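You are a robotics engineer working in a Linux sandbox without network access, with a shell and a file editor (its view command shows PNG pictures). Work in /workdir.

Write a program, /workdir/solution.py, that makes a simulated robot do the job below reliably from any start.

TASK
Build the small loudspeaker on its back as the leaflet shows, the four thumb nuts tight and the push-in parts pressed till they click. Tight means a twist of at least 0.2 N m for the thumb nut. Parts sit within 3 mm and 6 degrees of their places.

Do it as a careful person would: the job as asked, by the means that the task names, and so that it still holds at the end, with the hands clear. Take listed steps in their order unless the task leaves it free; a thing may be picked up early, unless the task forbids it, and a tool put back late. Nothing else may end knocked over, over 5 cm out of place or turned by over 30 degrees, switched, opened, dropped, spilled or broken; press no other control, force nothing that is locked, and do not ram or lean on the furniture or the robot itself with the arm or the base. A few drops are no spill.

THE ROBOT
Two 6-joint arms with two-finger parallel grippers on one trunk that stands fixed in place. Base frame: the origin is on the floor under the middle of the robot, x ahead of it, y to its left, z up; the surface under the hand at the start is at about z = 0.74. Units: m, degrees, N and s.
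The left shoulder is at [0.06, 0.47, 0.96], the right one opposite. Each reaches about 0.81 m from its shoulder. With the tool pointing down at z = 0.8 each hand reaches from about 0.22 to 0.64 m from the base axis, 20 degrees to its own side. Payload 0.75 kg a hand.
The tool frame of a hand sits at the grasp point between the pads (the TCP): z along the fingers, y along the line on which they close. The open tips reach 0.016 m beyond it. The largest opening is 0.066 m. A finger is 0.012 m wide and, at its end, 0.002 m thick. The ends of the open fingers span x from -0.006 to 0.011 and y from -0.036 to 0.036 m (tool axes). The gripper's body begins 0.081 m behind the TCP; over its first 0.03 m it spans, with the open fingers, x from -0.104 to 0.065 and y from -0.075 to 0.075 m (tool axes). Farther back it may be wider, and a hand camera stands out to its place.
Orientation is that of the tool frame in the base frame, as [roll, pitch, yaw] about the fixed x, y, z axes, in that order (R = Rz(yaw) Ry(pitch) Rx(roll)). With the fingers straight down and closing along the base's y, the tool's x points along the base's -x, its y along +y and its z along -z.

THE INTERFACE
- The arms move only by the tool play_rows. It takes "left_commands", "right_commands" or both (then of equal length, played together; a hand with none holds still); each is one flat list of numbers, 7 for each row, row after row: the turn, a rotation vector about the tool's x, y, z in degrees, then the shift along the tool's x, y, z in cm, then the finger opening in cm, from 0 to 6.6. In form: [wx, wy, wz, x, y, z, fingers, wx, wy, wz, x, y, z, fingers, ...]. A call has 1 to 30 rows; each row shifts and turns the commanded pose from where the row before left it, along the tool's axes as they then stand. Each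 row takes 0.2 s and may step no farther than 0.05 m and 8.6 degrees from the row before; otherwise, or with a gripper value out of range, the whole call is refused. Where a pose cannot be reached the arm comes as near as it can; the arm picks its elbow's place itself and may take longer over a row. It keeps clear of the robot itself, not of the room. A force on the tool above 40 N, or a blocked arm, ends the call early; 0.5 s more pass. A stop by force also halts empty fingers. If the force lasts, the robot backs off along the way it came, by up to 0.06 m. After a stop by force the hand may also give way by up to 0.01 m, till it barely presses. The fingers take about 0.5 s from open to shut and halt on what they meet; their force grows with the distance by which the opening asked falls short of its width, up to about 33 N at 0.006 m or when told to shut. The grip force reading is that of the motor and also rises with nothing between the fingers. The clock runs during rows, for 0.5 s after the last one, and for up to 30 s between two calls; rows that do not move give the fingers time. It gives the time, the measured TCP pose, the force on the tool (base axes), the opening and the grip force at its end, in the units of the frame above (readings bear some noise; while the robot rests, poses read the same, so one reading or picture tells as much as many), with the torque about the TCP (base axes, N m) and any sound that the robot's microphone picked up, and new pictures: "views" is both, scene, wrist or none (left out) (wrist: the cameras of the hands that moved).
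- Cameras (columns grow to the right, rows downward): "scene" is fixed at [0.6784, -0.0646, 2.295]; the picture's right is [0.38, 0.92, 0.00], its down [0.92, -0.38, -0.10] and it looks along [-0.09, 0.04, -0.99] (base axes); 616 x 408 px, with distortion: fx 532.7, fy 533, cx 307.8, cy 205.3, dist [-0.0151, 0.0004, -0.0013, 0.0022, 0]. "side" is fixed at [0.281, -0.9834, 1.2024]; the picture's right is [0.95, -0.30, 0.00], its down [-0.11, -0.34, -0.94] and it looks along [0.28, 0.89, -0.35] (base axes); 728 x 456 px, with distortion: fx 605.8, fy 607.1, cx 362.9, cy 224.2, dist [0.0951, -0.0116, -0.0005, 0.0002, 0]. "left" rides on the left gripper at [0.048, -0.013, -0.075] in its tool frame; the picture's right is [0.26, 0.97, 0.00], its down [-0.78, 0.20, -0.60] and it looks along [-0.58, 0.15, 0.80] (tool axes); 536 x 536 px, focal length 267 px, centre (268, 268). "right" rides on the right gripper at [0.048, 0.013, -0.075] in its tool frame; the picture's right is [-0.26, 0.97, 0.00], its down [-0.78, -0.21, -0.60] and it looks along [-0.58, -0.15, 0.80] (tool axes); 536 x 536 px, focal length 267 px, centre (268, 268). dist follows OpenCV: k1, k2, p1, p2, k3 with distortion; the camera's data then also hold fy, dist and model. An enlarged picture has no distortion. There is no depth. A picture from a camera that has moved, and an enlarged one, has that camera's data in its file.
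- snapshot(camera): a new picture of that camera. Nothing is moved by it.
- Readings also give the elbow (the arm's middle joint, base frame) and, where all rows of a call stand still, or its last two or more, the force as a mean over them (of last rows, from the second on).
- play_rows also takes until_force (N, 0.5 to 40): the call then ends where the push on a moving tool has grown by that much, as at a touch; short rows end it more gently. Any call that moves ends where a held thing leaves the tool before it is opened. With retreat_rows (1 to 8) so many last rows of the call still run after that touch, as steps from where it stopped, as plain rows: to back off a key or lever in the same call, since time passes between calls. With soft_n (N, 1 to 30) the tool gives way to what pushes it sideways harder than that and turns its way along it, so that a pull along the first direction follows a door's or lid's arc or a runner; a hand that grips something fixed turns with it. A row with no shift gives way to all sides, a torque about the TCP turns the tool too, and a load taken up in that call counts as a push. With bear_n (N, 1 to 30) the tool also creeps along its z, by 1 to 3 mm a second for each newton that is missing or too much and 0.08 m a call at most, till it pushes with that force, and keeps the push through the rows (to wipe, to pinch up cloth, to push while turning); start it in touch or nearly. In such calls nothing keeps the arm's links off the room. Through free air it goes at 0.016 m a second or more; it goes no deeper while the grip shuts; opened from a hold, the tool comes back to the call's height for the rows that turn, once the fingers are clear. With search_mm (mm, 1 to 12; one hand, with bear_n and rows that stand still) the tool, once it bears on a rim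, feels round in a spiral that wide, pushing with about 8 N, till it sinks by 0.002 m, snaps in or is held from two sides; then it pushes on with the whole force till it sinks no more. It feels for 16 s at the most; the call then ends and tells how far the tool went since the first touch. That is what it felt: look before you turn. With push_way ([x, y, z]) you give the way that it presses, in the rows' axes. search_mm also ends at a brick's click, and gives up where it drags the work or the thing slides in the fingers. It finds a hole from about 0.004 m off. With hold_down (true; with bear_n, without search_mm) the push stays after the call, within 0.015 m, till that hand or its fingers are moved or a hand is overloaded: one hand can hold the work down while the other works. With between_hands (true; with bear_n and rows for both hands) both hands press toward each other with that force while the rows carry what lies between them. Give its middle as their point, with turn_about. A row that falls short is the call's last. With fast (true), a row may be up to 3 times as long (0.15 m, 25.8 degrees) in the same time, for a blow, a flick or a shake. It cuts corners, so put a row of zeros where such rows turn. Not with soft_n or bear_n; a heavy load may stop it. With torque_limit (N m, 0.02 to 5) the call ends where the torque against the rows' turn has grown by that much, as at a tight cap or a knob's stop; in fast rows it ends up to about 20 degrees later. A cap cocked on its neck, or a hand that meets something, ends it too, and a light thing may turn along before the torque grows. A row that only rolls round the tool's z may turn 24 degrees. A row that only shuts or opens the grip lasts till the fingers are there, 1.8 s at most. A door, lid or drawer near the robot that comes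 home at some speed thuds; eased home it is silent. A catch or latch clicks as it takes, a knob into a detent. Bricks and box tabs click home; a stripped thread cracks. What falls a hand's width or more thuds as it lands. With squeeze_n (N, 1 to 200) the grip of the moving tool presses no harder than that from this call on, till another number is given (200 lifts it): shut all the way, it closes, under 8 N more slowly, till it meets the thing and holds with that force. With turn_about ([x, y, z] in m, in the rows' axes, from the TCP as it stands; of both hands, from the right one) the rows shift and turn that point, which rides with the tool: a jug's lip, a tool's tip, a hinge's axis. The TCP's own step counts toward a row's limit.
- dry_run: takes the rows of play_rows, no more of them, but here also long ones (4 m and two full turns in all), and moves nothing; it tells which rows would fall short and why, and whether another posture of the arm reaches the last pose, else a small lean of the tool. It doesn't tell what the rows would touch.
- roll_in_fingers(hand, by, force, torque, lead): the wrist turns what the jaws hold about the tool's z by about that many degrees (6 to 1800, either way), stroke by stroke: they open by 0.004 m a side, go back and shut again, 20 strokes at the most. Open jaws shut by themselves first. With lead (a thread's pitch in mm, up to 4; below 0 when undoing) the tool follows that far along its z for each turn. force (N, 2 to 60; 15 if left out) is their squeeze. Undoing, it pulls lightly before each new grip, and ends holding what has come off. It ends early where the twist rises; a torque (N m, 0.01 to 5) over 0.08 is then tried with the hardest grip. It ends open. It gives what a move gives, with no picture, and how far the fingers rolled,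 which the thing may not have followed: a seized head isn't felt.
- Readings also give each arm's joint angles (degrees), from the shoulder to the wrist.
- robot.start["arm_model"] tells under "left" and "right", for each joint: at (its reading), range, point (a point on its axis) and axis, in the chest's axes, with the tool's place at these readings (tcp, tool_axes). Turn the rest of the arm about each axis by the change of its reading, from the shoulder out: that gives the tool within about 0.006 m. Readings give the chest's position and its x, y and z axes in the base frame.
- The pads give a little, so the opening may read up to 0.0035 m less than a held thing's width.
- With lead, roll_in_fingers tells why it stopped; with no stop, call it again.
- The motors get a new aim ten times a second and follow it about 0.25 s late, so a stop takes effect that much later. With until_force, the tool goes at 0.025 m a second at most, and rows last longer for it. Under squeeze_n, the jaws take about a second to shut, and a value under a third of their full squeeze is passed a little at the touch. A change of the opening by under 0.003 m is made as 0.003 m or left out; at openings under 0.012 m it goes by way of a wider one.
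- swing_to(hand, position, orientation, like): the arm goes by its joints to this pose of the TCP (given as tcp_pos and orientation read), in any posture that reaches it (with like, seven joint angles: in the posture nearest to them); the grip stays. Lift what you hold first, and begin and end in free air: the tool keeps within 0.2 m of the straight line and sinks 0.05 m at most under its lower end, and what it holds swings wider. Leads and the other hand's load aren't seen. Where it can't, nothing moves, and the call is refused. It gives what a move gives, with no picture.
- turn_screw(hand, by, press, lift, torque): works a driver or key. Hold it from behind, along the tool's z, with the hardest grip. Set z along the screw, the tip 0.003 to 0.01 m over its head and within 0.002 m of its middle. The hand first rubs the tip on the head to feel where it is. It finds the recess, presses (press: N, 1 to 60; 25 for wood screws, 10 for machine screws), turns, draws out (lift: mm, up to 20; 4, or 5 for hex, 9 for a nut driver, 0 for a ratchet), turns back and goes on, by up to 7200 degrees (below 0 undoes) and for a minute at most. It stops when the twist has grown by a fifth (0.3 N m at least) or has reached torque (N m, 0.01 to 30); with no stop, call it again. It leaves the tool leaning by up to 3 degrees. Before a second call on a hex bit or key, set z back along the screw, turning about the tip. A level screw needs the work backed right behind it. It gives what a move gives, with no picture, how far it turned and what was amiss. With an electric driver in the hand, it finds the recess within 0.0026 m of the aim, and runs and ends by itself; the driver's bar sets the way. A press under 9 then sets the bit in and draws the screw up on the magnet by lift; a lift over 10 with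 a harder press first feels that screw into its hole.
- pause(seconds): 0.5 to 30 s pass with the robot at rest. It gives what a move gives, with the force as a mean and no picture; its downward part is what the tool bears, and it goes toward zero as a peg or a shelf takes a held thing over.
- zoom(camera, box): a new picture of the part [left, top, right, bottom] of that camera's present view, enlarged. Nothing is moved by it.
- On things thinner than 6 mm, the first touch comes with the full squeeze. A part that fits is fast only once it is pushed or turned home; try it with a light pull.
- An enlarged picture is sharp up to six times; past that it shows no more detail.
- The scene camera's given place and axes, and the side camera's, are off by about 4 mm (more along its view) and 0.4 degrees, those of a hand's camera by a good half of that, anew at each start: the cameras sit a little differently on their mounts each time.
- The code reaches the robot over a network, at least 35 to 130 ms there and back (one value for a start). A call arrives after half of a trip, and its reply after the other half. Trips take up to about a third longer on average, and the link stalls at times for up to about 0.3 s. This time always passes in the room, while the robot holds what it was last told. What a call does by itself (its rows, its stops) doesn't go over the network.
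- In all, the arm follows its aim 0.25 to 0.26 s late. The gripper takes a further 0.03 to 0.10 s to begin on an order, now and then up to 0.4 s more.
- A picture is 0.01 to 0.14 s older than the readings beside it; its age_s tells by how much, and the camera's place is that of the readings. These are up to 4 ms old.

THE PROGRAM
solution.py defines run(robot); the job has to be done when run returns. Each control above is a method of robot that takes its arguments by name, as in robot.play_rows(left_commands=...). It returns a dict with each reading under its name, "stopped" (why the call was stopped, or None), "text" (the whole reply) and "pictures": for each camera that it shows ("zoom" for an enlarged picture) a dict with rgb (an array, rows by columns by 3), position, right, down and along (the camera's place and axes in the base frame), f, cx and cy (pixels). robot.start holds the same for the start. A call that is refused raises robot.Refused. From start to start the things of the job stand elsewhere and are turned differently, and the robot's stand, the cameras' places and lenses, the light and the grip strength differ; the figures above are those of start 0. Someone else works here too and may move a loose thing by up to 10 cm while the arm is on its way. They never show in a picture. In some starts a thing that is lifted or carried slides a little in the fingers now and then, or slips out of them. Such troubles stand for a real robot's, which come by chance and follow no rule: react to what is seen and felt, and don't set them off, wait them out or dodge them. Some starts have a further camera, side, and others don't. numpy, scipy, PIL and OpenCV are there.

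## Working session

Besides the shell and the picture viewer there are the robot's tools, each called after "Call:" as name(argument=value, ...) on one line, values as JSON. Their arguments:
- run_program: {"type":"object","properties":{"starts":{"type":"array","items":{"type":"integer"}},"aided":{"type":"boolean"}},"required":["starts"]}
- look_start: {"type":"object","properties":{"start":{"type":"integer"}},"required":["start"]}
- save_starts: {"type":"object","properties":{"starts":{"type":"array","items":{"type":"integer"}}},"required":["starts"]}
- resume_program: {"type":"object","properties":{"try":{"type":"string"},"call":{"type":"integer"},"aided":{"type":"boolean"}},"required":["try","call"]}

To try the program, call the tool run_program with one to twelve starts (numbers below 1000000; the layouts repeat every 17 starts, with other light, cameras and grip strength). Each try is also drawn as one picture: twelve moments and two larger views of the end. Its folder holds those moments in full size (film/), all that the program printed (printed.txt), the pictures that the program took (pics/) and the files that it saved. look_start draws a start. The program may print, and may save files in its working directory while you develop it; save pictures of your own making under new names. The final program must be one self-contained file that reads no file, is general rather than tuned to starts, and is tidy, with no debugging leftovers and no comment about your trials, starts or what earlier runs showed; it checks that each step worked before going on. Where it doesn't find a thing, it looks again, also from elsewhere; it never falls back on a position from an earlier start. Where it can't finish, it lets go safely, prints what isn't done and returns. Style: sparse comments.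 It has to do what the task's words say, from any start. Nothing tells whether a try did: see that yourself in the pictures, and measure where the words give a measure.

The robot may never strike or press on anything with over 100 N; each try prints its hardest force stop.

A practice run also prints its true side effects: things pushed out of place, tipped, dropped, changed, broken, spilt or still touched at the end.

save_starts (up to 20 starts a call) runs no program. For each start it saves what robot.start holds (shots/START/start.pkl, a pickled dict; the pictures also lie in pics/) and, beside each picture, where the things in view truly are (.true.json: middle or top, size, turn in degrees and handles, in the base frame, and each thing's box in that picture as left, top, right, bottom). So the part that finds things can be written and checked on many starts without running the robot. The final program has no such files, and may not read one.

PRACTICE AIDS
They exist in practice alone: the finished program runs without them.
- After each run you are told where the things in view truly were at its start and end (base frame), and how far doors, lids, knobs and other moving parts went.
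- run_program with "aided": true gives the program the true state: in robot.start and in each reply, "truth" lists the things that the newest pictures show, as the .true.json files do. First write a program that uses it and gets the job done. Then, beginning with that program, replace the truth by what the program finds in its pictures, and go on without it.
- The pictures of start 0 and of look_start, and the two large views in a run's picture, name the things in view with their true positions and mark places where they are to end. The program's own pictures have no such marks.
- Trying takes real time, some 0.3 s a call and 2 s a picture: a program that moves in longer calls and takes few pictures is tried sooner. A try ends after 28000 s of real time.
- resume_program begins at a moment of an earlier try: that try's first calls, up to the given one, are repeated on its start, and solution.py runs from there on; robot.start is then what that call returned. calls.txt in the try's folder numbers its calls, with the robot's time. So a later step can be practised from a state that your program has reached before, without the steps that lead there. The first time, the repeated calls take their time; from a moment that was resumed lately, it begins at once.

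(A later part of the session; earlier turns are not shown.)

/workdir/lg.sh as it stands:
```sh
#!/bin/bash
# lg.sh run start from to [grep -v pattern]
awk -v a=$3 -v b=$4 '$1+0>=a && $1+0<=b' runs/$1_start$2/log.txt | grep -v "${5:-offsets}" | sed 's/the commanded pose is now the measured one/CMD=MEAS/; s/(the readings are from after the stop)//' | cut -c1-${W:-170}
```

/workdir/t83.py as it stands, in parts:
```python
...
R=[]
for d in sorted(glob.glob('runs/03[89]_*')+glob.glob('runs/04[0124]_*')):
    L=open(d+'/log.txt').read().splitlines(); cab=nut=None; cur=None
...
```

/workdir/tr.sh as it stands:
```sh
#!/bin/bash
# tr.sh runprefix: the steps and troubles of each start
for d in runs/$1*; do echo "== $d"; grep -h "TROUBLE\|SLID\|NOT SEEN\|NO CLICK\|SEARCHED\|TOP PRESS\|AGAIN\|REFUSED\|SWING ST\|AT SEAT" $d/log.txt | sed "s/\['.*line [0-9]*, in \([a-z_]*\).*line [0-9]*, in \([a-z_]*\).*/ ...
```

Call:
run_program(starts=[215,216,217,218,219,220,221,222,223,224,225,226], aided=true)

```text
start 215: the program ran to its end; ended at 1152 s after 657 calls; force stops 1, the hardest at 40 N; side effects: none; picture: runs/046_start215/film.png
truly, at the start (base frame, m): speaker cabinet middle [0.431, 0.052, 0.785], turned -51.0 degrees; damping block middle [0.467, 0.467, 0.752], turned 46.0 degrees; damping block middle [0.718, 0.386, 0.752], turned 71.0 degrees; speaker baffle middle [0.729, -0.354, 0.763], turned 111.0 degrees; crossover board middle [0.648, 0.135, 0.752], turned 93.0 degrees; thumb nut middle [0.514, -0.296, 0.747], turned 173.0 degrees; thumb nut middle [0.423, -0.217, 0.747], turned 143.0 degrees; thumb nut middle [0.448, -0.152, 0.747], turned -60.0 degrees; thumb nut middle [0.637, -0.094, 0.747], turned 120.0 degrees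; woofer middle [0.538, 0.314, 0.775], turned -108.0 degrees; tweeter middle [0.691, 0.463, 0.756], turned -170.0 degrees; bass vent middle [0.319, 0.299, 0.755], turned -55.0 degrees; bass vent middle [0.38, 0.39, 0.755], turned -140.0 degrees; level knob middle [0.527, -0.179, 0.749], turned -157.0 degrees
truly, at the end (base frame, m): speaker cabinet middle [0.296, 0.047, 0.785], turned -89.0 degrees; damping block middle [0.272, 0.096, 0.762], turned 91.0 degrees; damping block middle [0.319, 0.097, 0.762], turned -89.0 degrees; speaker baffle middle [0.297, 0.047, 0.824], turned -89.0 degrees; crossover board middle [0.297, -0.025, 0.769], turned -89.0 degrees; thumb nut middle [0.361, -0.067, 0.831], turned -67.0 degrees; thumb nut middle [0.359, 0.161, 0.831], turned -156.0 degrees; thumb nut middle [0.231, 0.16, 0.831], turned 100.0 degrees; thumb nut middle [0.233, -0.068, 0.831], turned -106.0 degrees; woofer middle [0.296, 0.097, 0.815], turned -78.0 degrees; tweeter middle [0.297, -0.011, 0.818], turned -170.0 degrees; bass vent middle [0.347, 0.017, 0.808], turned 83.0 degrees; bass vent middle [0.247, 0.016, 0.808], turned -157.0 degrees; level knob middle [0.298, -0.061, 0.836], turned -52.0 degrees
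troubles 3 cpu 118

start 216: the program ran to its end; ended at 1027 s after 608 calls; force stops 0; side effects: none; picture: runs/046_start216/film.png
truly, at the start (base frame, m): speaker cabinet middle [0.433, -0.01, 0.785], turned -132.0 degrees; damping block middle [0.58, 0.466, 0.752], turned 89.0 degrees; damping block middle [0.305, 0.299, 0.752], turned 117.0 degrees; speaker baffle middle [0.597, -0.458, 0.765], turned 32.0 degrees; crossover board middle [0.611, 0.347, 0.752], turned -170.0 degrees; thumb nut middle [0.321, -0.197, 0.747], turned 97.0 degrees; thumb nut middle [0.568, -0.211, 0.747], turned 59.0 degrees; thumb nut middle [0.647, -0.16, 0.747], turned 79.0 degrees; thumb nut middle [0.526, -0.465, 0.747], turned 157.0 degrees; woofer middle [0.606, 0.219, 0.775], turned 90.0 degrees; tweeter middle [0.468, 0.315, 0.756], turned -9.0 degrees; bass vent middle [0.642, 0.049, 0.755], turned -58.0 degrees; bass vent middle [0.415, 0.398, 0.755], turned -129.0 degrees; level knob middle [0.643, -0.061, 0.749], turned -147.0 degrees
truly, at the end (base frame, m): speaker cabinet middle [0.301, 0.051, 0.785], turned -90.0 degrees; damping block middle [0.278, 0.102, 0.762], turned 90.0 degrees; damping block middle [0.326, 0.102, 0.762], turned -90.0 degrees; speaker baffle middle [0.301, 0.051, 0.824], turned -90.0 degrees; crossover board middle [0.301, -0.021, 0.769], turned -91.0 degrees; thumb nut middle [0.237, 0.165, 0.831], turned -146.0 degrees; thumb nut middle [0.365, 0.165, 0.831], turned -127.0 degrees; thumb nut middle [0.237, -0.063, 0.831], turned -151.0 degrees; thumb nut middle [0.365, -0.063, 0.831], turned -69.0 degrees; woofer middle [0.301, 0.101, 0.815], turned 120.0 degrees; tweeter middle [0.301, -0.007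, 0.818], turned 163.0 degrees; bass vent middle [0.351, 0.021, 0.808], turned -68.0 degrees; bass vent middle [0.251, 0.021, 0.808], turned -112.0 degrees; level knob middle [0.301, -0.057, 0.836], turned -22.0 degrees
troubles 0 cpu 84

start 217: the program ran to its end; ended at 1162 s after 660 calls; force stops 0; side effects: none; picture: runs/046_start217/film.png
truly, at the start (base frame, m): speaker cabinet middle [0.384, 0.065, 0.785], turned -94.0 degrees; damping block middle [0.606, 0.477, 0.752], turned -175.0 degrees; damping block middle [0.465, 0.284, 0.752], turned 119.0 degrees; speaker baffle middle [0.673, -0.365, 0.766], turned -105.0 degrees; crossover board middle [0.62, -0.029, 0.752], turned 146.0 degrees; thumb nut middle [0.471, -0.258, 0.747], turned 87.0 degrees; thumb nut middle [0.524, -0.057, 0.747], turned 16.0 degrees; thumb nut middle [0.545, -0.116, 0.747], turned -26.0 degrees; thumb nut middle [0.329, -0.284, 0.747], turned -35.0 degrees; woofer middle [0.639, 0.238, 0.775], turned -74.0 degrees; tweeter middle [0.285, 0.477, 0.756], turned -145.0 degrees; bass vent middle [0.527, 0.374, 0.755], turned -132.0 degrees; bass vent middle [0.442, 0.436, 0.755], turned 77.0 degrees; level knob middle [0.529, 0.114, 0.749], turned 157.0 degrees
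truly, at the end (base frame, m): speaker cabinet middle [0.287, 0.059, 0.785], turned -89.0 degrees; damping block middle [0.311, 0.109, 0.762], turned 91.0 degrees; damping block middle [0.262, 0.108, 0.762], turned 91.0 degrees; speaker baffle middle [0.287, 0.059, 0.824], turned -89.0 degrees; crossover board middle [0.288, -0.013, 0.769], turned -90.0 degrees; thumb nut middle [0.352, -0.055, 0.831], turned -155.0 degrees; thumb nut middle [0.222, 0.172, 0.831], turned 148.0 degrees; thumb nut middle [0.35, 0.173, 0.831], turned 134.0 degrees; thumb nut middle [0.224, -0.056, 0.831], turned 77.0 degrees; woofer middle [0.286, 0.109, 0.815], turned -168.0 degrees; tweeter middle [0.288, 0.001, 0.818], turned -77.0 degrees; bass vent middle [0.338, 0.03, 0.808], turned 161.0 degrees; bass vent middle [0.238, 0.028, 0.808], turned -114.0 degrees; level knob middle [0.289, -0.049, 0.836], turned 142.0 degrees
troubles 5 cpu 171

start 218: the program ran to its end; ended at 984 s after 572 calls; force stops 0; side effects: none; picture: runs/046_start218/film.png
truly, at the start (base frame, m): speaker cabinet middle [0.518, -0.071, 0.785], turned -88.0 degrees; damping block middle [0.515, 0.299, 0.752], turned 79.0 degrees; damping block middle [0.615, 0.293, 0.752], turned -178.0 degrees; speaker baffle middle [0.548, -0.36, 0.76], turned 11.0 degrees; crossover board middle [0.481, 0.194, 0.752], turned -19.0 degrees; thumb nut middle [0.54, -0.26, 0.747], turned 77.0 degrees; thumb nut middle [0.328, -0.091, 0.747], turned -169.0 degrees; thumb nut middle [0.669, -0.143, 0.747], turned -130.0 degrees; thumb nut middle [0.335, -0.297, 0.747], turned 163.0 degrees; woofer middle [0.345, 0.274, 0.775], turned -83.0 degrees; tweeter middle [0.612, 0.174, 0.756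], turned 100.0 degrees; bass vent middle [0.719, 0.346, 0.755], turned -120.0 degrees; bass vent middle [0.37, 0.386, 0.755], turned -73.0 degrees; level knob middle [0.407, -0.074, 0.749], turned -137.0 degrees
truly, at the end (base frame, m): speaker cabinet middle [0.288, 0.044, 0.785], turned -91.0 degrees; damping block middle [0.265, 0.095, 0.762], turned 89.0 degrees; damping block middle [0.313, 0.092, 0.762], turned -91.0 degrees; speaker baffle middle [0.288, 0.043, 0.824], turned -91.0 degrees; crossover board middle [0.286, -0.028, 0.769], turned -92.0 degrees; thumb nut middle [0.221, -0.068, 0.831], turned -171.0 degrees; thumb nut middle [0.227, 0.159, 0.831], turned -68.0 degrees; thumb nut middle [0.355, 0.156, 0.831], turned -38.0 degrees; thumb nut middle [0.349, -0.072, 0.831], turned -70.0 degrees; woofer middle [0.289, 0.093, 0.815], turned 108.0 degrees; tweeter middle [0.286, -0.015, 0.818], turned -125.0 degrees; bass vent middle [0.337, 0.012, 0.808], turned -24.0 degrees; bass vent middle [0.237, 0.014, 0.808], turned -172.0 degrees; level knob middle [0.285, -0.065, 0.836], turned -161.0 degrees
troubles 0 cpu 71

start 219: the program ran to its end; ended at 372 s after 241 calls; force stops 0; side effects: none; picture: runs/046_start219/film.png
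truly, at the start (base frame, m): speaker cabinet middle [0.524, -0.092, 0.785], turned -11.0 degrees; damping block middle [0.346, 0.25, 0.752], turned 64.0 degrees; damping block middle [0.646, 0.228, 0.752], turned -88.0 degrees; speaker baffle middle [0.762, -0.404, 0.761], turned 28.0 degrees; crossover board middle [0.484, 0.333, 0.752], turned -70.0 degrees; thumb nut middle [0.513, -0.368, 0.747], turned 12.0 degrees; thumb nut middle [0.449, -0.35, 0.747], turned -96.0 degrees; thumb nut middle [0.4, -0.276, 0.747], turned 86.0 degrees; thumb nut middle [0.488, -0.418, 0.747], turned 52.0 degrees; woofer middle [0.357, 0.125, 0.775], turned -174.0 degrees; tweeter middle [0.543, 0.077, 0.756], turned 97.0 degrees; bass vent middle [0.608, 0.461, 0.755], turned -113.0 degrees; bass vent middle [0.729, 0.44, 0.755], turned 106.0 degrees; level knob middle [0.562, -0.362, 0.749], turned 7.0 degrees
truly, at the end (base frame, m): speaker cabinet middle [0.309, 0.06, 0.785], turned -88.0 degrees; damping block middle [0.369, 0.294, 0.752], turned 53.0 degrees; damping block middle [0.646, 0.228, 0.752], turned -88.0 degrees; speaker baffle middle [0.762, -0.404, 0.761], turned 28.0 degrees; crossover board middle [0.311, -0.012, 0.769], turned -89.0 degrees; thumb nut middle [0.513, -0.368, 0.747], turned 12.0 degrees; thumb nut middle [0.449, -0.35, 0.747], turned -96.0 degrees; thumb nut middle [0.4, -0.276, 0.747], turned 86.0 degrees; thumb nut middle [0.488, -0.418, 0.747], turned 52.0 degrees; woofer middle [0.328, 0.25, 0.775], turned -169.0 degrees; tweeter middle [0.506, 0.221, 0.756], turned 101.0 degrees; bass vent middle [0.608, 0.461, 0.755], turned -113.0 degrees; bass vent middle [0.729, 0.44, 0.755], turned 106.0 degrees; level knob middle [0.562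, -0.362, 0.749], turned 7.0 degrees
Not done (the fingers did not close on the block): block, block, baffle, nut, nut, nut, nut, tweeter, woofer, vent, vent, knob
troubles 8 cpu 134

start 220: the program ran to its end; ended at 1107 s after 661 calls; force stops 0; side effects: none; picture: runs/046_start220/film.png
truly, at the start (base frame, m): speaker cabinet middle [0.561, 0.004, 0.785], turned -1.0 degrees; damping block middle [0.724, 0.32, 0.752], turned -11.0 degrees; damping block middle [0.634, 0.256, 0.752], turned -93.0 degrees; speaker baffle middle [0.636, -0.426, 0.764], turned -141.0 degrees; crossover board middle [0.645, 0.157, 0.752], turned 168.0 degrees; thumb nut middle [0.391, -0.121, 0.747], turned -30.0 degrees; thumb nut middle [0.38, 0.073, 0.747], turned -75.0 degrees; thumb nut middle [0.423, -0.415, 0.747], turned 98.0 degrees; thumb nut middle [0.385, -0.208, 0.747], turned -170.0 degrees; woofer middle [0.477, 0.177, 0.775], turned -17.0 degrees; tweeter middle [0.354, 0.178, 0.756], turned -2.0 degrees; bass vent middle [0.524, 0.391, 0.755], turned -2.0 degrees; bass vent middle [0.379, 0.406, 0.755], turned -28.0 degrees; level knob middle [0.442, -0.36, 0.749], turned -79.0 degrees
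truly, at the end (base frame, m): speaker cabinet middle [0.293, 0.061, 0.785], turned -98.0 degrees; damping block middle [0.324, 0.107, 0.762], turned -98.0 degrees; damping block middle [0.276, 0.114, 0.762], turned -98.0 degrees; speaker baffle middle [0.294, 0.062, 0.824], turned -98.0 degrees; thumb nut middle [0.214, -0.043, 0.831], turned 97.0 degrees; thumb nut middle [0.246, 0.183, 0.831], turned 24.0 degrees; thumb nut middle [0.341, -0.06, 0.831], turned -137.0 degrees; thumb nut middle [0.373, 0.165, 0.831], turned -54.0 degrees; woofer middle [0.301, 0.111, 0.815], turned 3.0 degrees; tweeter middle [0.286, 0.004, 0.818], turned 96.0 degrees; bass vent middle [0.24, 0.039, 0.808], turned 105.0 degrees; bass vent middle [0.339, 0.025, 0.808], turned -16.0 degrees; level knob middle [0.279, -0.045, 0.836], turned -118.0 degrees
troubles 1 cpu 104

start 221: the program ran to its end; ended at 1134 s after 642 calls; force stops 0; side effects: none; picture: runs/046_start221/film.png
truly, at the start (base frame, m): speaker cabinet middle [0.601, -0.062, 0.785], turned 175.0 degrees; damping block middle [0.555, 0.399, 0.752], turned 102.0 degrees; damping block middle [0.694, 0.346, 0.752], turned -21.0 degrees; speaker baffle middle [0.671, -0.322, 0.756], turned -149.0 degrees; crossover board middle [0.714, 0.238, 0.752], turned 103.0 degrees; thumb nut middle [0.48, -0.25, 0.747], turned -178.0 degrees; thumb nut middle [0.404, -0.08, 0.747], turned 170.0 degrees; thumb nut middle [0.475, -0.394, 0.747], turned -180.0 degrees; thumb nut middle [0.372, -0.026, 0.747], turned -150.0 degrees; woofer middle [0.488, 0.252, 0.775], turned -1.0 degrees; tweeter middle [0.514, 0.142, 0.756], turned 87.0 degrees; bass vent middle [0.603, 0.153, 0.755], turned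 -173.0 degrees; bass vent middle [0.38, 0.346, 0.755], turned -105.0 degrees; level knob middle [0.41, -0.268, 0.749], turned 12.0 degrees
truly, at the end (base frame, m): speaker cabinet middle [0.288, 0.048, 0.785], turned -92.0 degrees; damping block middle [0.266, 0.099, 0.762], turned 88.0 degrees; damping block middle [0.313, 0.096, 0.762], turned 88.0 degrees; speaker baffle middle [0.287, 0.047, 0.824], turned -92.0 degrees; crossover board middle [0.285, -0.024, 0.769], turned -92.0 degrees; thumb nut middle [0.22, -0.064, 0.831], turned -58.0 degrees; thumb nut middle [0.227, 0.164, 0.831], turned -96.0 degrees; thumb nut middle [0.355, 0.16, 0.831], turned -69.0 degrees; thumb nut middle [0.348, -0.068, 0.831], turned -31.0 degrees; woofer middle [0.289, 0.097, 0.815], turned -13.0 degrees; tweeter middle [0.285, -0.011, 0.818], turned 153.0 degrees; bass vent middle [0.336, 0.015, 0.808], turned -80.0 degrees; bass vent middle [0.236, 0.019, 0.808], turned -159.0 degrees; level knob middle [0.284, -0.061, 0.836], turned 86.0 degrees
troubles 1 cpu 113

start 222: the program ran to its end; ended at 1083 s after 706 calls; force stops 1, the hardest at 40 N; side effects: none; picture: runs/046_start222/film.png
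truly, at the start (base frame, m): speaker cabinet middle [0.416, -0.154, 0.785], turned -174.0 degrees; damping block middle [0.647, -0.074, 0.752], turned -49.0 degrees; damping block middle [0.563, 0.009, 0.752], turned -76.0 degrees; speaker baffle middle [0.765, -0.413, 0.763], turned 154.0 degrees; crossover board middle [0.661, 0.114, 0.752], turned 125.0 degrees; thumb nut middle [0.59, -0.541, 0.747], turned 21.0 degrees; thumb nut middle [0.437, -0.358, 0.747], turned -43.0 degrees; thumb nut middle [0.399, -0.308, 0.747], turned 98.0 degrees; thumb nut middle [0.314, -0.357, 0.747], turned 64.0 degrees; woofer middle [0.362, 0.126, 0.775], turned -42.0 degrees; tweeter middle [0.526, 0.151, 0.756], turned -110.0 degrees; bass vent middle [0.505, 0.489, 0.755], turned -136.0 degrees; bass vent middle [0.5, 0.239, 0.755], turned 34.0 degrees; level knob middle [0.403, 0.015, 0.749], turned 5.0 degrees
truly, at the end (base frame, m): speaker cabinet middle [0.296, 0.02, 0.785], turned 92.0 degrees; damping block middle [0.275, -0.032, 0.762], turned -88.0 degrees; damping block middle [0.322, -0.03, 0.762], turned 92.0 degrees; speaker baffle middle [0.296, 0.02, 0.824], turned 92.0 degrees; crossover board middle [0.294, 0.092, 0.769], turned 91.0 degrees; thumb nut middle [0.357, 0.136, 0.831], turned -74.0 degrees; thumb nut middle [0.235, -0.096, 0.831], turned -129.0 degrees; thumb nut middle [0.363, -0.092, 0.831], turned -25.0 degrees; thumb nut middle [0.229, 0.132, 0.831], turned -9.0 degrees; woofer middle [0.374, 0.275, 0.775], turned -42.0 degrees; tweeter middle [0.497, 0.16, 0.762], turned -109.0 degrees; bass vent middle [0.505, 0.489, 0.755], turned -136.0 degrees; bass vent middle [0.5, 0.239, 0.755], turned 34.0 degrees; level knob middle [0.459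, 0.173, 0.749], turned 24.0 degrees
Not done (no loose tweeter is to be seen): tweeter, woofer, vent, vent, knob
troubles 6 cpu 122

start 223: the program ran to its end; ended at 1144 s after 636 calls; force stops 0; side effects: none; picture: runs/046_start223/film.png
truly, at the start (base frame, m): speaker cabinet middle [0.553, 0.13, 0.785], turned -89.0 degrees; damping block middle [0.643, 0.482, 0.752], turned 80.0 degrees; damping block middle [0.552, 0.481, 0.752], turned -90.0 degrees; speaker baffle middle [0.685, -0.295, 0.765], turned 152.0 degrees; crossover board middle [0.762, 0.532, 0.752], turned 159.0 degrees; thumb nut middle [0.405, 0.064, 0.747], turned 64.0 degrees; thumb nut middle [0.407, -0.102, 0.747], turned 131.0 degrees; thumb nut middle [0.515, -0.053, 0.747], turned -22.0 degrees; thumb nut middle [0.372, -0.218, 0.747], turned -135.0 degrees; woofer middle [0.635, 0.373, 0.775], turned 174.0 degrees; tweeter middle [0.521, 0.338, 0.756], turned 14.0 degrees; bass vent middle [0.47, 0.493, 0.755], turned 139.0 degrees; bass vent middle [0.427, 0.368, 0.755], turned 5.0 degrees; level knob middle [0.685, 0.154, 0.749], turned 3.0 degrees; baffle rest middle [0.651, -0.196, 0.747], turned -97.0 degrees
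truly, at the end (base frame, m): speaker cabinet middle [0.288, 0.057, 0.785], turned -88.0 degrees; damping block middle [0.31, 0.107, 0.762], turned -88.0 degrees; damping block middle [0.263, 0.106, 0.762], turned -88.0 degrees; speaker baffle middle [0.289, 0.057, 0.824], turned -88.0 degrees; crossover board middle [0.291, -0.015, 0.769], turned -88.0 degrees; thumb nut middle [0.221, 0.169, 0.831], turned 167.0 degrees; thumb nut middle [0.349, 0.173, 0.831], turned -99.0 degrees; thumb nut middle [0.356, -0.055, 0.831], turned 119.0 degrees; thumb nut middle [0.228, -0.059, 0.831], turned -11.0 degrees; woofer middle [0.287, 0.107, 0.815], turned -34.0 degrees; tweeter middle [0.291, -0.001, 0.818], turned 1.0 degrees; bass vent middle [0.24, 0.025, 0.808], turned -119.0 degrees; bass vent middle [0.34, 0.028, 0.808], turned -155.0 degrees; level knob middle [0.292, -0.051, 0.836], turned 179.0 degrees
troubles 0 cpu 84

start 224: the program ran to its end; ended at 1060 s after 584 calls; force stops 0; side effects: none; picture: runs/046_start224/film.png
truly, at the start (base frame, m): speaker cabinet middle [0.443, 0.127, 0.785], turned -177.0 degrees; damping block middle [0.487, 0.468, 0.752], turned -151.0 degrees; damping block middle [0.584, 0.517, 0.752], turned -174.0 degrees; speaker baffle middle [0.57, -0.345, 0.759], turned 41.0 degrees; crossover board middle [0.477, 0.321, 0.752], turned -50.0 degrees; thumb nut middle [0.528, -0.056, 0.747], turned 76.0 degrees; thumb nut middle [0.327, -0.007, 0.747], turned -90.0 degrees; thumb nut middle [0.432, -0.035, 0.747], turned -172.0 degrees; thumb nut middle [0.52, -0.15, 0.747], turned 167.0 degrees; woofer middle [0.335, 0.403, 0.775], turned 75.0 degrees; tweeter middle [0.612, 0.432, 0.756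], turned 19.0 degrees; bass vent middle [0.705, 0.545, 0.755], turned -81.0 degrees; bass vent middle [0.774, 0.46, 0.755], turned 138.0 degrees; level knob middle [0.345, -0.133, 0.749], turned 71.0 degrees; leaflet middle [0.792, 0.198, 0.873], turned -91.0 degrees
truly, at the end (base frame, m): speaker cabinet middle [0.305, 0.049, 0.785], turned -91.0 degrees; damping block middle [0.282, 0.1, 0.762], turned -91.0 degrees; damping block middle [0.329, 0.099, 0.762], turned 90.0 degrees; speaker baffle middle [0.305, 0.049, 0.824], turned -91.0 degrees; thumb nut middle [0.371, 0.162, 0.831], turned -172.0 degrees; thumb nut middle [0.243, 0.164, 0.831], turned -11.0 degrees; thumb nut middle [0.367, -0.066, 0.831], turned -51.0 degrees; thumb nut middle [0.239, -0.064, 0.831], turned -55.0 degrees; woofer middle [0.305, 0.099, 0.815], turned 104.0 degrees; tweeter middle [0.304, -0.009, 0.818], turned -177.0 degrees; bass vent middle [0.254, 0.02, 0.808], turned -83.0 degrees; bass vent middle [0.354, 0.018, 0.808], turned -128.0 degrees; level knob middle [0.303, -0.059, 0.836], turned 70.0 degrees
troubles 1 cpu 90

start 225: the program ran to its end; ended at 1086 s after 614 calls; force stops 0; side effects: none; picture: runs/046_start225/film.png
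truly, at the start (base frame, m): speaker cabinet middle [0.565, -0.08, 0.785], turned -87.0 degrees; damping block middle [0.463, 0.235, 0.752], turned 83.0 degrees; damping block middle [0.619, 0.351, 0.752], turned -48.0 degrees; speaker baffle middle [0.609, -0.576, 0.752], turned 146.0 degrees; crossover board middle [0.494, 0.147, 0.752], turned -154.0 degrees; thumb nut middle [0.46, -0.264, 0.747], turned -83.0 degrees; thumb nut middle [0.38, -0.185, 0.747], turned 78.0 degrees; thumb nut middle [0.581, -0.259, 0.747], turned 27.0 degrees; thumb nut middle [0.47, -0.327, 0.747], turned 32.0 degrees; woofer middle [0.466, 0.479, 0.775], turned 28.0 degrees; tweeter middle [0.748, 0.288, 0.756], turned 0.0 degrees; bass vent middle [0.356, 0.032, 0.755], turned 175.0 degrees; bass vent middle [0.338, 0.172, 0.755], turned 40.0 degrees; level knob middle [0.44, -0.023, 0.749], turned 58.0 degrees
truly, at the end (base frame, m): speaker cabinet middle [0.294, 0.044, 0.785], turned -92.0 degrees; damping block middle [0.273, 0.094, 0.762], turned 87.0 degrees; damping block middle [0.319, 0.092, 0.762], turned 88.0 degrees; speaker baffle middle [0.293, 0.043, 0.824], turned -92.0 degrees; crossover board middle [0.291, -0.028, 0.769], turned -93.0 degrees; thumb nut middle [0.353, -0.073, 0.831], turned 22.0 degrees; thumb nut middle [0.235, 0.16, 0.831], turned 134.0 degrees; thumb nut middle [0.363, 0.155, 0.831], turned -111.0 degrees; thumb nut middle [0.225, -0.067, 0.831], turned 144.0 degrees; woofer middle [0.295, 0.093, 0.815], turned -171.0 degrees; tweeter middle [0.291, -0.015, 0.818], turned 149.0 degrees; bass vent middle [0.342, 0.011, 0.808], turned -115.0 degrees; bass vent middle [0.242, 0.015, 0.808], turned 21.0 degrees; level knob middle [0.289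, -0.065, 0.836], turned 17.0 degrees
troubles 1 cpu 103

start 226: the program ran to its end; ended at 981 s after 564 calls; force stops 0; side effects: none; picture: runs/046_start226/film.png
truly, at the start (base frame, m): speaker cabinet middle [0.559, 0.089, 0.785], turned -3.0 degrees; damping block middle [0.61, 0.443, 0.752], turned 150.0 degrees; damping block middle [0.436, 0.443, 0.752], turned 100.0 degrees; speaker baffle middle [0.638, -0.397, 0.763], turned -7.0 degrees; crossover board middle [0.557, 0.237, 0.752], turned -38.0 degrees; thumb nut middle [0.336, 0.078, 0.747], turned 91.0 degrees; thumb nut middle [0.314, -0.307, 0.747], turned -79.0 degrees; thumb nut middle [0.287, -0.074, 0.747], turned 151.0 degrees; thumb nut middle [0.332, -0.232, 0.747], turned -95.0 degrees; woofer middle [0.416, 0.27, 0.775], turned 36.0 degrees; tweeter middle [0.529, 0.518, 0.756], turned -62.0 degrees; bass vent middle [0.632, 0.324, 0.755], turned -13.0 degrees; bass vent middle [0.361, 0.152, 0.755], turned 73.0 degrees; level knob middle [0.526, -0.212, 0.749], turned -49.0 degrees
truly, at the end (base frame, m): speaker cabinet middle [0.301, 0.05, 0.785], turned -92.0 degrees; damping block middle [0.327, 0.099, 0.762], turned -92.0 degrees; damping block middle [0.279, 0.101, 0.762], turned 88.0 degrees; speaker baffle middle [0.302, 0.05, 0.824], turned -92.0 degrees; thumb nut middle [0.241, 0.166, 0.831], turned 170.0 degrees; thumb nut middle [0.233, -0.062, 0.831], turned 31.0 degrees; thumb nut middle [0.361, -0.066, 0.831], turned 162.0 degrees; thumb nut middle [0.369, 0.162, 0.831], turned -40.0 degrees; woofer middle [0.303, 0.1, 0.815], turned -26.0 degrees; tweeter middle [0.3, -0.008, 0.818], turned 99.0 degrees; bass vent middle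 [0.351, 0.019, 0.808], turned -69.0 degrees; bass vent middle [0.251, 0.022, 0.808], turned 91.0 degrees; level knob middle [0.299, -0.058, 0.836], turned -95.0 degrees
troubles 0 cpu 79
```

```bash
cd /workdir; sed -i "s#glob.glob('runs/03\[89\]_\*')+glob.glob('runs/04\[0124\]_\*')#glob.glob('runs/046*')#" t83.py; python3 t83.py; for d in runs/046*; do grep -h "NIP\|SEATED nut" $d/log.txt | grep -B1 "SEATED nut" | grep NIP | cut -d' ' -f3- | tr '\n' '|' | cut -c1-200; echo; done; W=110 ./tr.sh 046 | sed 's/[0-9]* SLID [^;]*;//g; s/[0-9]* REFUSED [^;]*;//g' | cut -c1-900
```

```text
44
[[  21.    -2.     4.6 2170.3   23.9   10.8]
 [  21.4   -1.6    4.7 2172.    23.9   11.8]
 [  23.2   -1.     4.9 2176.9   23.9   17.6]
 [  27.8    0.     5.1 2188.    23.9   28.1]
 [  30.     0.     5.7 2192.4   24.    31.9]
 [  33.     0.     5.9 2200.3   24.1   40.8]
 [  37.8    1.     6.6 2218.3   24.1   58.5]
 [  43.     1.     7.2 2261.1   24.1  102.6]]
[ 1.    0.06 -0.06  0.2   0.24  0.19]
(array([ 0,  0,  0,  0,  0,  0,  0,  0,  0,  0,  3,  8, 14, 13,  4,  2,  0,  0,  0,  0,  0,  0,  0,  0]), array([-20, -16, -12,  -8,  -4,   0,   4,   8,  12,  16,  20,  24,  28,  32,  36,  40,  44,  48,  52,  56,  60,  64,  68,  72,  76]))
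[0.29, 0.4] 40.9 0.0|[0.43, 0.44] -32.4 0.3|[0.42, 0.46] -0.8 0.3|[0.39, 0.43] -25.3 0.3|

[0.32, 0.53] -26.0 0.0|[0.34, 0.35] -37.5 0.0|[0.35, 0.35] -30.1 0.0|[0.38, 0.43] -30.5 0.0|

[0.44, 0.45] -44.1 0.0|[0.38, 0.38] -32.9 0.0|[0.36, 0.5] -14.5 0.0|[0.39, 0.39] -26.6 0.0|

[0.42, 0.47] -12.6 0.0|[0.39, 0.42] -32.8 0.0|[0.32, 0.4] -29.4 0.0|[0.46, 0.46] -6.7 0.0|


[0.42, 0.57] -8.5 0.3|[0.32, 0.35] -49.1 0.2|[0.41, 0.53] -6.8 0.3|[0.37, 0.49] -41.3 0.3|

[0.37, 0.4] -30.0 0.1|[0.38, 0.34] -21.9 0.1|[0.42, 0.51] -42.1 0.1|[0.45, 0.48] -25.6 0.2|

[0.39, 0.41] -33.0 0.0|[0.48, 0.48] -29.8 0.0|[0.42, 0.47] -3.5 0.0|[0.36, 0.48] -40.6 0.0|

[0.42, 0.42] -23.9 0.0|[0.35, 0.41] -35.7 0.0|[0.39, 0.46] -10.2 0.3|[0.39, 0.46] -26.7 0.0|

[0.32, 0.42] -18.6 0.0|[0.34, 0.39] -51.1 0.0|[0.42, 0.53] -22.2 0.3|[0.32, 0.41] -34.0 0.0|

[0.45, 0.3] -30.6 0.0|[0.41, 0.44] -32.1 0.0|[0.46, 0.49] -41.0 0.0|[0.42, 0.54] -4.0 0.0|

[0.33, 0.42] -30.4 0.2|[0.35, 0.34] -39.9 0.0|[0.32, 0.36] -30.2 0.2|[0.34, 0.42] -28.2 0.2|

== runs/046_start215
50 !! the board is not where it was (relay take);175 !! the right arm was stopped (rise play);199 !! the right arm was stopped (rise play);
== runs/046_start216
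120 AGAIN;413 AGAIN;
== runs/046_start217
80 !! the board slipped out of the fingers (send hear);152 !! the block is not where it was (fetch take);168 !! the block is not where it was (fetch take);184 !! the block is not where it was (fetch take);476 !! the tweeter slipped out of the fingers (swing_joints hear);
== runs/046_start218
554 AGAIN;
== runs/046_start219
42 !! the woofer is not where it was (relay take);58 !! the woofer is not where it was (relay take);130 !! the block is not where it was (relay take);145 AT SEAT block 0.897 [-6.8 6.1 9.0] [-6.3 -3.9 0.2];149 !! the block is not where it was (relay take);164 AT SEAT block 0.915 [-6.7 6.0 8.9] [-6.4 -4.1 0.7];168 !! the block is not where it was (relay take);183 AT SEAT block 0.981 [-6.4 7.1 10.1] [-4.4 -5.1 0.3];189 !! the fingers did not close on the block (relay take);205 AT SEAT block 0.929 [-6.2 5.5 8.5] [-7.6 -4.8 0.5];213 !! the fingers did not close on the block (relay take);229 AT SEAT block 0.906 [-6.3 5.7 8.6] [-7.4 -4.7 0.6];237 !! the fingers did not close on the block (relay take);
== runs/046_start220
121 !! the board is not where it was (relay take);263 AGAIN;
== runs/046_start221
39 !! the tweeter slipped out of the fingers (send hear);209 AGAIN;
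== runs/046_start222
458 !! the tweeter slipped out of the fingers (send hear);472 AT SEAT tweeter 0.269 [-3.4 -1.5 6.6] [1.5 -3.7 -0.0];507 !! no loose tweeter is to be seen (locate search);521 AT SEAT tweeter 0.317 [-4.7 -1.6 6.3] [1.3 -3.1 -0.0];556 !! no loose tweeter is to be seen (locate search);570 AT SEAT tweeter 0.303 [-3.1 -3.2 1.3] [3.3 -3.6 0.0];605 !! no loose tweeter is to be seen (locate search);619 AT SEAT tweeter 0.327 [-3.2 -1.6 6.3] [1.9 -4.1 0.0];654 !! no loose tweeter is to be seen (locate search);668 AT SEAT tweeter 0.28 [-3.1 -3.4 1.3] [2.7 -3.0 0.0];703 !! no loose tweeter is to be seen (locate search);
== runs/046_start223

== runs/046_start224
110 !! the block is not where it was (fetch take);
== runs/046_start225
36 !! the board is not where it was (relay take);154 AGAIN;542 TOP PRESSED -0.689;
== runs/046_start226
Traceback (most recent call last):
  File "/workdir/t83.py", line 27, in <module>
    for m in (T[:,4]>24.5,T[:,4]<=24.5): print(m.sum(),np.percentile(T[m,0],[0,5,50,95,100]))
                                                       ~~~~~~~~~~~~~^^^^^^^^^^^^^^^^^^^^^^^^
IndexError: index -1 is out of bounds for axis 0 with size 0
```

```bash
cd /workdir && W=170 ./lg.sh 046 219 95 175 "offsets\|rise\|swing\|hold" | head -90
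```

```text
95 call l 148.4 [402.4 -64.1 801.1] 11.8 [1.3, 1.4, 6.9] -0.03 117.6
95 GRIP cabinet gap 11.8 width 11.6
96 call l 155.1 [312.2 167.1 799.4] 12.3 [10.0, -12.5, 2.7] 0.66 33.4
96 LAG 1.79 [-1.2 8.7 0.0] [0.0 -0.0 -4.6]
97 call l 156.2 [310.6 175.9 799.5] 12.3 [9.9, -13.2, -0.3] 0.84 29.7
97 LAG 1.79 [0.4 -0.1 -0.0] [0.0 -0.0 0.3]
98 call l 157.2 [309.6 178.4 799.9] 36.5 [9.0, -12.1, 3.1] 0.14 28.1
99 call l 158.7 [309.4 177.9 856.2] 37.2 [-1.8, 1.3, -6.3] 0.06 30.2
100 call l 159.9 [273.9 105.  949. ] 37.2 [-0.2, 0.5, -5.5] 0.02 0.2
101 fit 20 cabinet q 0.85 n 565 [1.5 2.0 0.5] [-0.0 -0.0 0.9]
101 TRUTH cabinet [0.307, 0.053, 0.785] -89.0 0 [0.74, 0.831]
101 CABINET miss [0. 0. 0.] 0.0
101 CHECKPOINT board
101 INSTALL board left [0.482 0.331 0.74 ]
102 call l 162.0 [274.5 103.6 951.2] 49.3 [1.7, -2.2, -3.4] 0.01 -0.3
103 call l 164.2 [482.4 334.  827.1] 49.3 [4.5, -2.4, 4.3] -0.02 106.8
104 call l 166.1 [483.2 335.  804.5] 49.3 [3.3, -0.8, 4.6] -0.06 106.2
104 descend miss [-0.3 -0.6 0.9] [-0.4 -0.3 -0.4] lead [-0.1 -0.3  0.2 -0.1 -0.3 -0.2]
105 fit 21 board q 0.94 n 278 [0.5 -1.0 1.0] [-0.2 0.0 -0.1]
105 TRUTH board [0.484, 0.333, 0.752] -70.0 0 [0.74, 0.765]
106 call l 168.5 [484.1 334.2 763.9] 49.3 [4.2, -1.8, 4.1] -0.08 106.5
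106 descend miss [0.1 -0.5 -0.7] [0.0 0.1 -0.0] lead [-0.1 -0.5  0.3 -0.1 -0.4 -0.2]
107 call l 169.6 [483.6 334.7 763.3] 30.0 [3.8, -0.5, 8.0] 0.01 106.5
107 GRIP board gap 30.0 width 29.4
108 call l 170.8 [483.1 334.8 795.5] 30.0 [1.4, 1.1, -8.0] 0.02 106.6
109 fit 22 board q 0.84 n 367 [-0.1 0.3 0.1] [0.1 -0.1 -0.2]
110 call l 172.8 [481.8 335.2 873.7] 30.0 [-2.6, 1.5, -7.7] 0.02 106.6
111 call l 174.5 [307.7 -12.6 869.9] 30.0 [-9.6, 19.1, -2.2] -0.01 133.6
112 fit 23 board q 0.85 n 367 [0.0 0.3 -0.0] [0.1 -0.2 -0.3]
112 fit 24 cabinet q 0.75 n 644 [0.4 -1.1 1.0] [-0.1 0.0 -0.0]
112 MISS board [-0.9 5.9 77.2] [1.0 0.3 -0.1]
112 TRUTH board [0.307, -0.013, 0.858] -89.0 1 [0.845, 0.872]
113 call l 178.0 [307.4 -17.9 791.5] 29.7 [2.9, -5.4, 3.4] 0.02 133.8
113 descend miss [-0.9 0.1 -1.2] [0.0 -0.0 0.0] lead [-0.  -0.5  0.1 -0.1 -0.1 -0. ]
114 fit 25 board q 0.82 n 367 [-0.1 0.3 -1.2] [0.2 0.3 -3.1]
114 fit 26 cabinet q 0.76 n 560 [0.2 -0.4 1.0] [-0.2 0.0 -0.0]
114 MISS board [-1.1 0.2 -2.9] [0.3 0.5 -2.8]
114 TRUTH board [0.307, -0.018, 0.778] -92.0 0 [0.766, 0.791]
115 call l 181.6 [308.5 -16.7 794.8] 29.7 [2.8, -4.9, 2.6] -0.06 136.8
115 descend miss [0.4 1.2 0.4] [0.1 0.1 0.1] lead [-0.1 -0.4 -0.1 -0.1 -0.1 -0.1]
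116 fit 27 board q 0.86 n 366 [-0.2 0.3 -1.2] [0.3 0.3 -3.1]
116 fit 28 cabinet q 0.69 n 513 [0.1 0.1 0.6] [-0.2 0.0 -0.1]
116 fit 29 cabinet q 0.69 n 514 [0.1 0.1 0.6] [-0.2 0.0 -0.1]
116 fit 30 cabinet q 0.69 n 514 [0.1 0.1 0.6] [-0.2 0.0 -0.1]
116 MISS board [0.4 0.9 0.5] [0.1 0.1 0.1]
116 TRUTH board [0.308, -0.017, 0.782] -89.0 0 [0.769, 0.794]
117 call l 189.2 [308.5 -17.5 794.4] 29.7 [2.7, -5.3, 2.8] -0.03 136.6
117 descend miss [0.4 0.0 0.1] [0.1 0.0 -0.1] lead [-0.1 -0.4  0.  -0.1 -0.3 -0.1]
118 fit 31 board q 0.84 n 366 [-0.2 0.3 -1.2] [0.3 0.3 -3.1]
118 fit 32 cabinet q 0.78 n 556 [0.1 -0.3 0.7] [-0.2 0.0 0.0]
118 MISS board [0.3 0.4 -0.2] [0.1 0.0 -0.2]
118 TRUTH board [0.308, -0.018, 0.781] -89.0 0 [0.769, 0.794]
119 call l 191.6 [307.7 -17.7 784.6] 29.7 [3.0, -5.9, 3.7] 0.05 136.8
119 FED board 2.396 limit 3.9
120 call l 192.6 [307.9 -17.7 782.7] 29.7 [5.8, -9.6, 7.7] 0.04 136.9
120 SUNK 0.494
121 call l 195.6 [307.7 -18.  781.2] 29.7 [5.7, -10.1, 15.6] -0.01 136.9 heard: snap
122 call l 196.5 [307.6 -18.  781.2] 29.7 [-1.0, 0.9, 8.9] -0.03 136.9
122 PRESSED 14 -0.979
123 call l 198.0 [308.2 -18.9 781.2] 49.8 [4.3, -9.3, 0.8] 0.0 136.9
124 call l 199.4 [308. -18. 812.] 49.8 [-2.1, 3.8, -6.3] 0.03 136.9
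125 fit 33 cabinet q 0.77 n 823 [0.2 -0.5 0.3] [-0.2 -0.0 -0.1]
125 fit 34 board q 0.87 n 295 [0.2 -0.1 -0.5] [0.1 -0.1 -0.3]
125 SEATED board 0.871 [0.2 -0.1 -0.5] [0.1 -0.1 -0.3] ['snap']
125 TRUTH board [0.308, -0.019, 0.769] -89.0 0 [0.756, 0.781]
125 TRUTH cabinet [0.307, 0.053, 0.785] -89.0 0 [0.74, 0.831]
125 CHECKPOINT block
125 RELAY block left tilt 0.0 pen 0.1 [0.344 0.248 0.74 ] [-0.  0.  1.] [0.35  0.265 0.74 ] [0. 0. 1.]
126 call l 202.4 [308.3 -18.8 814.6] 65.8 [4.0, -7.5, -4.5] 0.02 136.9
127 call l 203.8 [308.1 -17.8 854.1] 65.8 [-1.6, 2.6, -6.0] 0.02 136.9
128 call l 205.7 [349.3 249.  860. ] 65.8 [9.6, -7.7, -2.2] 0.06 101.5
129 call l 207.8 [347.9 251.6 806.5] 65.8 [4.0, -1.9, 4.3] -0.09 101.1
129 descend miss [1.7 -0.9 3.1] [-0.3 -0.5 -0.1] lead [-0.1 -0.1  0.1 -0.2 -0.3 -0.2]
130 fit 35 block q 0.32 n 128 [4.7 6.6 0.4] [0.0 0.0 -6.3]
130 TRUTH block [0.369, 0.294, 0.752] 53.0 0 [0.74, 0.764]
130 TROUBLE the block is not where it was ['  File "solution.py", line 1837, in fetch', '    self.relay(part, self.cabinet.pose, fitters)', '    ~~~~~~~~~~^^^^^^^^^^^^^^^
131 call l 209.0 [347.6 251.8 806.1] 65.8 [3.0, -1.8, 4.7] -0.06 101.1
132 call l 210.2 [347.1 252.4 839.2] 65.8 [-2.6, 1.0, -8.8] -0.05 101.1
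133 call l 212.4 [ 63.5 180.6 989.5] 65.8 [0.6, 0.2, -7.9] 0.04 0.2
142 fit 36 cabinet q 0.96 n 900 [-0.4 0.5 0.1] [-0.1 0.1 0.1]
142 cand baffle [ 0.757 -0.411] [np.float64(1.37), np.float64(1.02)]
142 cand baffle [ 0.762 -0.436] [np.float64(0.84), np.float64(0.65)]
142 cand baffle [ 0.711 -0.385] [np.float64(0.77), np.float64(0.59)]
142 cand baffle [ 0.828 -0.43 ] [np.float64(0.7), np.float64(0.63)]
142 found baffle [ 0.757 -0.411  0.749] [0.017 0.048 0.999] 1.37
142 cand woofer [0.327 0.248] [np.float64(1.31)]
142 cand woofer [ 0.244 -0.693] [np.float64(0.64)]
142 cand woofer [0.243 0.643] [np.float64(0.4)]
142 cand woofer [0.723 0.011] [np.float64(0.4)]
142 found woofer [0.327 0.248 0.74 ] [ 0.001 -0.001  1.   ] 1.31
```

```bash
cd /workdir && grep -c -i crack runs/046*/log.txt | tr '\n' ' ' | sed 's#runs/046_start##g; s#/log.txt##g'; echo; W=150 ./lg.sh 046 219 36 94 "offsets\|rise\|swing\|hold\|cand \|descend\| call " | grep -v "found \(nut\|vent\|knob\|baffle\|board\)" | head -60; echo ....; W=150 ./lg.sh 046 219 142 190 "offsets\|rise\|swing\|hold\|cand \|descend\| call " | grep -v "found \(nut\|vent\|knob\|baffle\|board\|tweeter\)" | head -60; ls runs/046_start219/*.png
```

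```text
215:0 216:0 217:0 218:0 219:0 220:0 221:0 222:0 223:0 224:0 225:0 226:0 
38 fit 11 cabinet q 0.92 n 739 [-0.0 0.0 0.2] [-0.2 -0.1 0.1]
38 found woofer [0.353 0.122 0.74 ] [ 0.001 -0.001  1.   ] 1.37
38 found tweeter [0.54  0.073 0.74 ] [-0.  0.  1.] 1.22
38 found block [0.344 0.248 0.74 ] [-0.  0.  1.] 1.37
38 found block [0.645 0.223 0.74 ] [-0.  0.  1.] 1.24
38 CHECKPOINT surveyed
38 CABINET miss [-225.348  145.544   -0.007] -78.702
38 RELAY woofer left tilt 0.0 pen 0.0 [0.353 0.122 0.74 ] [ 0.001 -0.001  1.   ] [0.395 0.445 0.74 ] [-0.  0.  1.]
42 fit 12 woofer q 0.38 n 409 [0.9 -0.7 2.4] [-0.1 0.1 -2.4]
42 TRUTH woofer [0.357, 0.125, 0.775] -174.0 0 [0.74, 0.811]
42 TROUBLE the woofer is not where it was ['  File "solution.py", line 1757, in set_aside', '    self.relay(part, site, {arm for seat in seats for arm
54 fit 13 cabinet q 0.92 n 739 [-0.0 0.0 0.1] [-0.2 -0.1 0.1]
54 found woofer [0.353 0.123 0.74 ] [ 0.001 -0.001  1.   ] 1.37
54 found tweeter [0.54  0.073 0.74 ] [-0.  0.  1.] 1.23
54 found block [0.344 0.248 0.74 ] [-0.  0.  1.] 1.37
54 found block [0.645 0.224 0.74 ] [0. 0. 1.] 1.27
54 CABINET miss [-225.324  145.439    0.001] -78.71
54 RELAY woofer left tilt 0.0 pen 0.0 [0.353 0.123 0.74 ] [ 0.001 -0.001  1.   ] [0.395 0.445 0.74 ] [-0.  0.  1.]
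58 fit 14 woofer q 0.34 n 406 [0.8 -0.7 2.3] [-0.1 0.1 -2.8]
58 TRUTH woofer [0.357, 0.125, 0.775] -174.0 0 [0.74, 0.811]
58 TROUBLE the woofer is not where it was ['  File "solution.py", line 1757, in set_aside', '    self.relay(part, site, {arm for seat in seats for arm
70 fit 15 cabinet q 0.92 n 739 [-0.0 0.0 0.1] [-0.2 -0.1 0.0]
70 found tweeter [0.54  0.073 0.74 ] [-0.  0.  1.] 1.23
70 found block [0.344 0.248 0.74 ] [-0.  0.  1.] 1.37
70 found block [0.645 0.224 0.74 ] [-0.  0.  1.] 1.27
70 CABINET miss [-225.301  145.346    0.008] -78.714
70 RELAY tweeter left tilt -20.0 pen 0.0 [0.54  0.073 0.74 ] [-0.  0.  1.] [0.5  0.22 0.74] [ 0. -0.  1.]
74 fit 16 tweeter q 0.74 n 231 [1.9 -1.7 0.8] [-0.0 0.3 0.1]
74 TRUTH tweeter [0.543, 0.077, 0.756] 97.0 0 [0.74, 0.772]
77 GRIP tweeter gap 48.5 width 50.0
79 fit 17 tweeter q 0.9 n 301 [0.0 0.3 3.8] [-0.3 -0.6 -0.0]
81 fit 18 tweeter q 0.91 n 307 [-0.1 0.3 3.8] [-0.5 -0.6 -0.0]
86 HAUL left [-0.124  0.     0.056] -28.0 11
91 fit 19 cabinet q 0.77 n 491 [-0.6 -1.4 4.4] [-0.3 -0.0 -0.2]
91 TRUTH cabinet [0.524, -0.092, 0.785] -11.0 0 [0.74, 0.831]
....
142 fit 36 cabinet q 0.96 n 900 [-0.4 0.5 0.1] [-0.1 0.1 0.1]
142 found woofer [0.327 0.248 0.74 ] [ 0.001 -0.001  1.   ] 1.31
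142 found block [0.646 0.222 0.74 ] [-0.  0.  1.] 1.28
145 fit 37 cabinet q 0.86 n 590 [-0.2 0.5 -0.2] [-0.1 0.0 -0.3]
145 fit 38 block q 0.79 n 69 [-5.5 5.1 1.2] [-0.1 1.3 -0.2]
145 fit 39 block q 0.9 n 55 [-6.8 6.1 2.0] [-6.3 -3.9 0.2]
145 AT SEAT block 0.897 [-6.8 6.1 9.0] [-6.3 -3.9 0.2]
145 RELAY block left tilt -28.0 pen 0.0 [0.273 0.107 0.759] [-0.068  0.112  0.991] [0.47 0.31 0.74] [ 0. -0.  1.]
149 fit 40 block q 0.44 n 141 [6.7 -3.6 -7.0] [4.1 -2.7 2.1]
149 TRUTH block [0.369, 0.294, 0.752] 53.0 0 [0.74, 0.764]
149 TROUBLE the block is not where it was ['  File "solution.py", line 1837, in fetch', '    self.relay(part, self.cabinet.pose, fitters)', '    ~~~~~
161 fit 41 cabinet q 0.95 n 898 [-0.1 0.2 0.1] [-0.1 0.1 0.1]
161 found woofer [0.327 0.248 0.74 ] [ 0.001 -0.001  1.   ] 1.31
161 found block [0.646 0.222 0.74 ] [-0.  0.  1.] 1.26
164 fit 42 cabinet q 0.88 n 588 [-0.7 0.2 -0.3] [-0.1 0.0 -0.2]
164 fit 43 block q 0.81 n 70 [-5.6 5.3 1.6] [0.4 1.4 0.1]
164 fit 44 block q 0.92 n 54 [-6.7 6.0 1.9] [-6.4 -4.1 0.7]
164 AT SEAT block 0.915 [-6.7 6.0 8.9] [-6.4 -4.1 0.7]
164 RELAY block left tilt -28.0 pen 0.0 [0.273 0.106 0.759] [-0.072  0.112  0.991] [0.47 0.31 0.74] [ 0. -0.  1.]
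168 fit 45 block q 0.39 n 125 [3.0 -4.1 -10.0] [5.5 3.2 -0.2]
168 TRUTH block [0.369, 0.294, 0.752] 53.0 0 [0.74, 0.764]
168 TROUBLE the block is not where it was ['  File "solution.py", line 1837, in fetch', '    self.relay(part, self.cabinet.pose, fitters)', '    ~~~~~
180 fit 46 cabinet q 0.96 n 898 [0.0 0.2 0.0] [-0.1 0.1 0.1]
180 found woofer [0.327 0.248 0.74 ] [ 0.001 -0.001  1.   ] 1.32
180 found block [0.646 0.222 0.74 ] [0. 0. 1.] 1.27
183 fit 47 cabinet q 0.88 n 597 [-0.1 -0.1 -0.0] [-0.1 0.1 -0.1]
183 fit 48 block q 0.75 n 68 [-5.5 5.2 1.3] [-0.1 1.4 -0.1]
183 fit 49 block q 0.98 n 55 [-6.4 7.1 3.1] [-4.4 -5.1 0.3]
183 AT SEAT block 0.981 [-6.4 7.1 10.1] [-4.4 -5.1 0.3]
183 RELAY block left tilt -28.0 pen 0.0 [0.274 0.107 0.76 ] [-0.088  0.079  0.993] [0.47 0.31 0.74] [ 0. -0.  1.]
187 fit 50 block q 0.82 n 92 [3.7 -3.5 4.0] [2.5 3.0 -0.0]
187 TRUTH block [0.369, 0.294, 0.752] 53.0 0 [0.74, 0.764]
189 GRIP block gap 0.0 width 49.4
189 TROUBLE the fingers did not close on the block ['  File "solution.py", line 1837, in fetch', '    self.relay(part, self.cabinet.pose, fitters)', '
runs/046_start219/film.png
runs/046_start219/survey_11.png
runs/046_start219/survey_142.png
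runs/046_start219/survey_161.png
runs/046_start219/survey_180.png
runs/046_start219/survey_202.png
runs/046_start219/survey_226.png
runs/046_start219/survey_38.png
runs/046_start219/survey_54.png
runs/046_start219/survey_70.png
```

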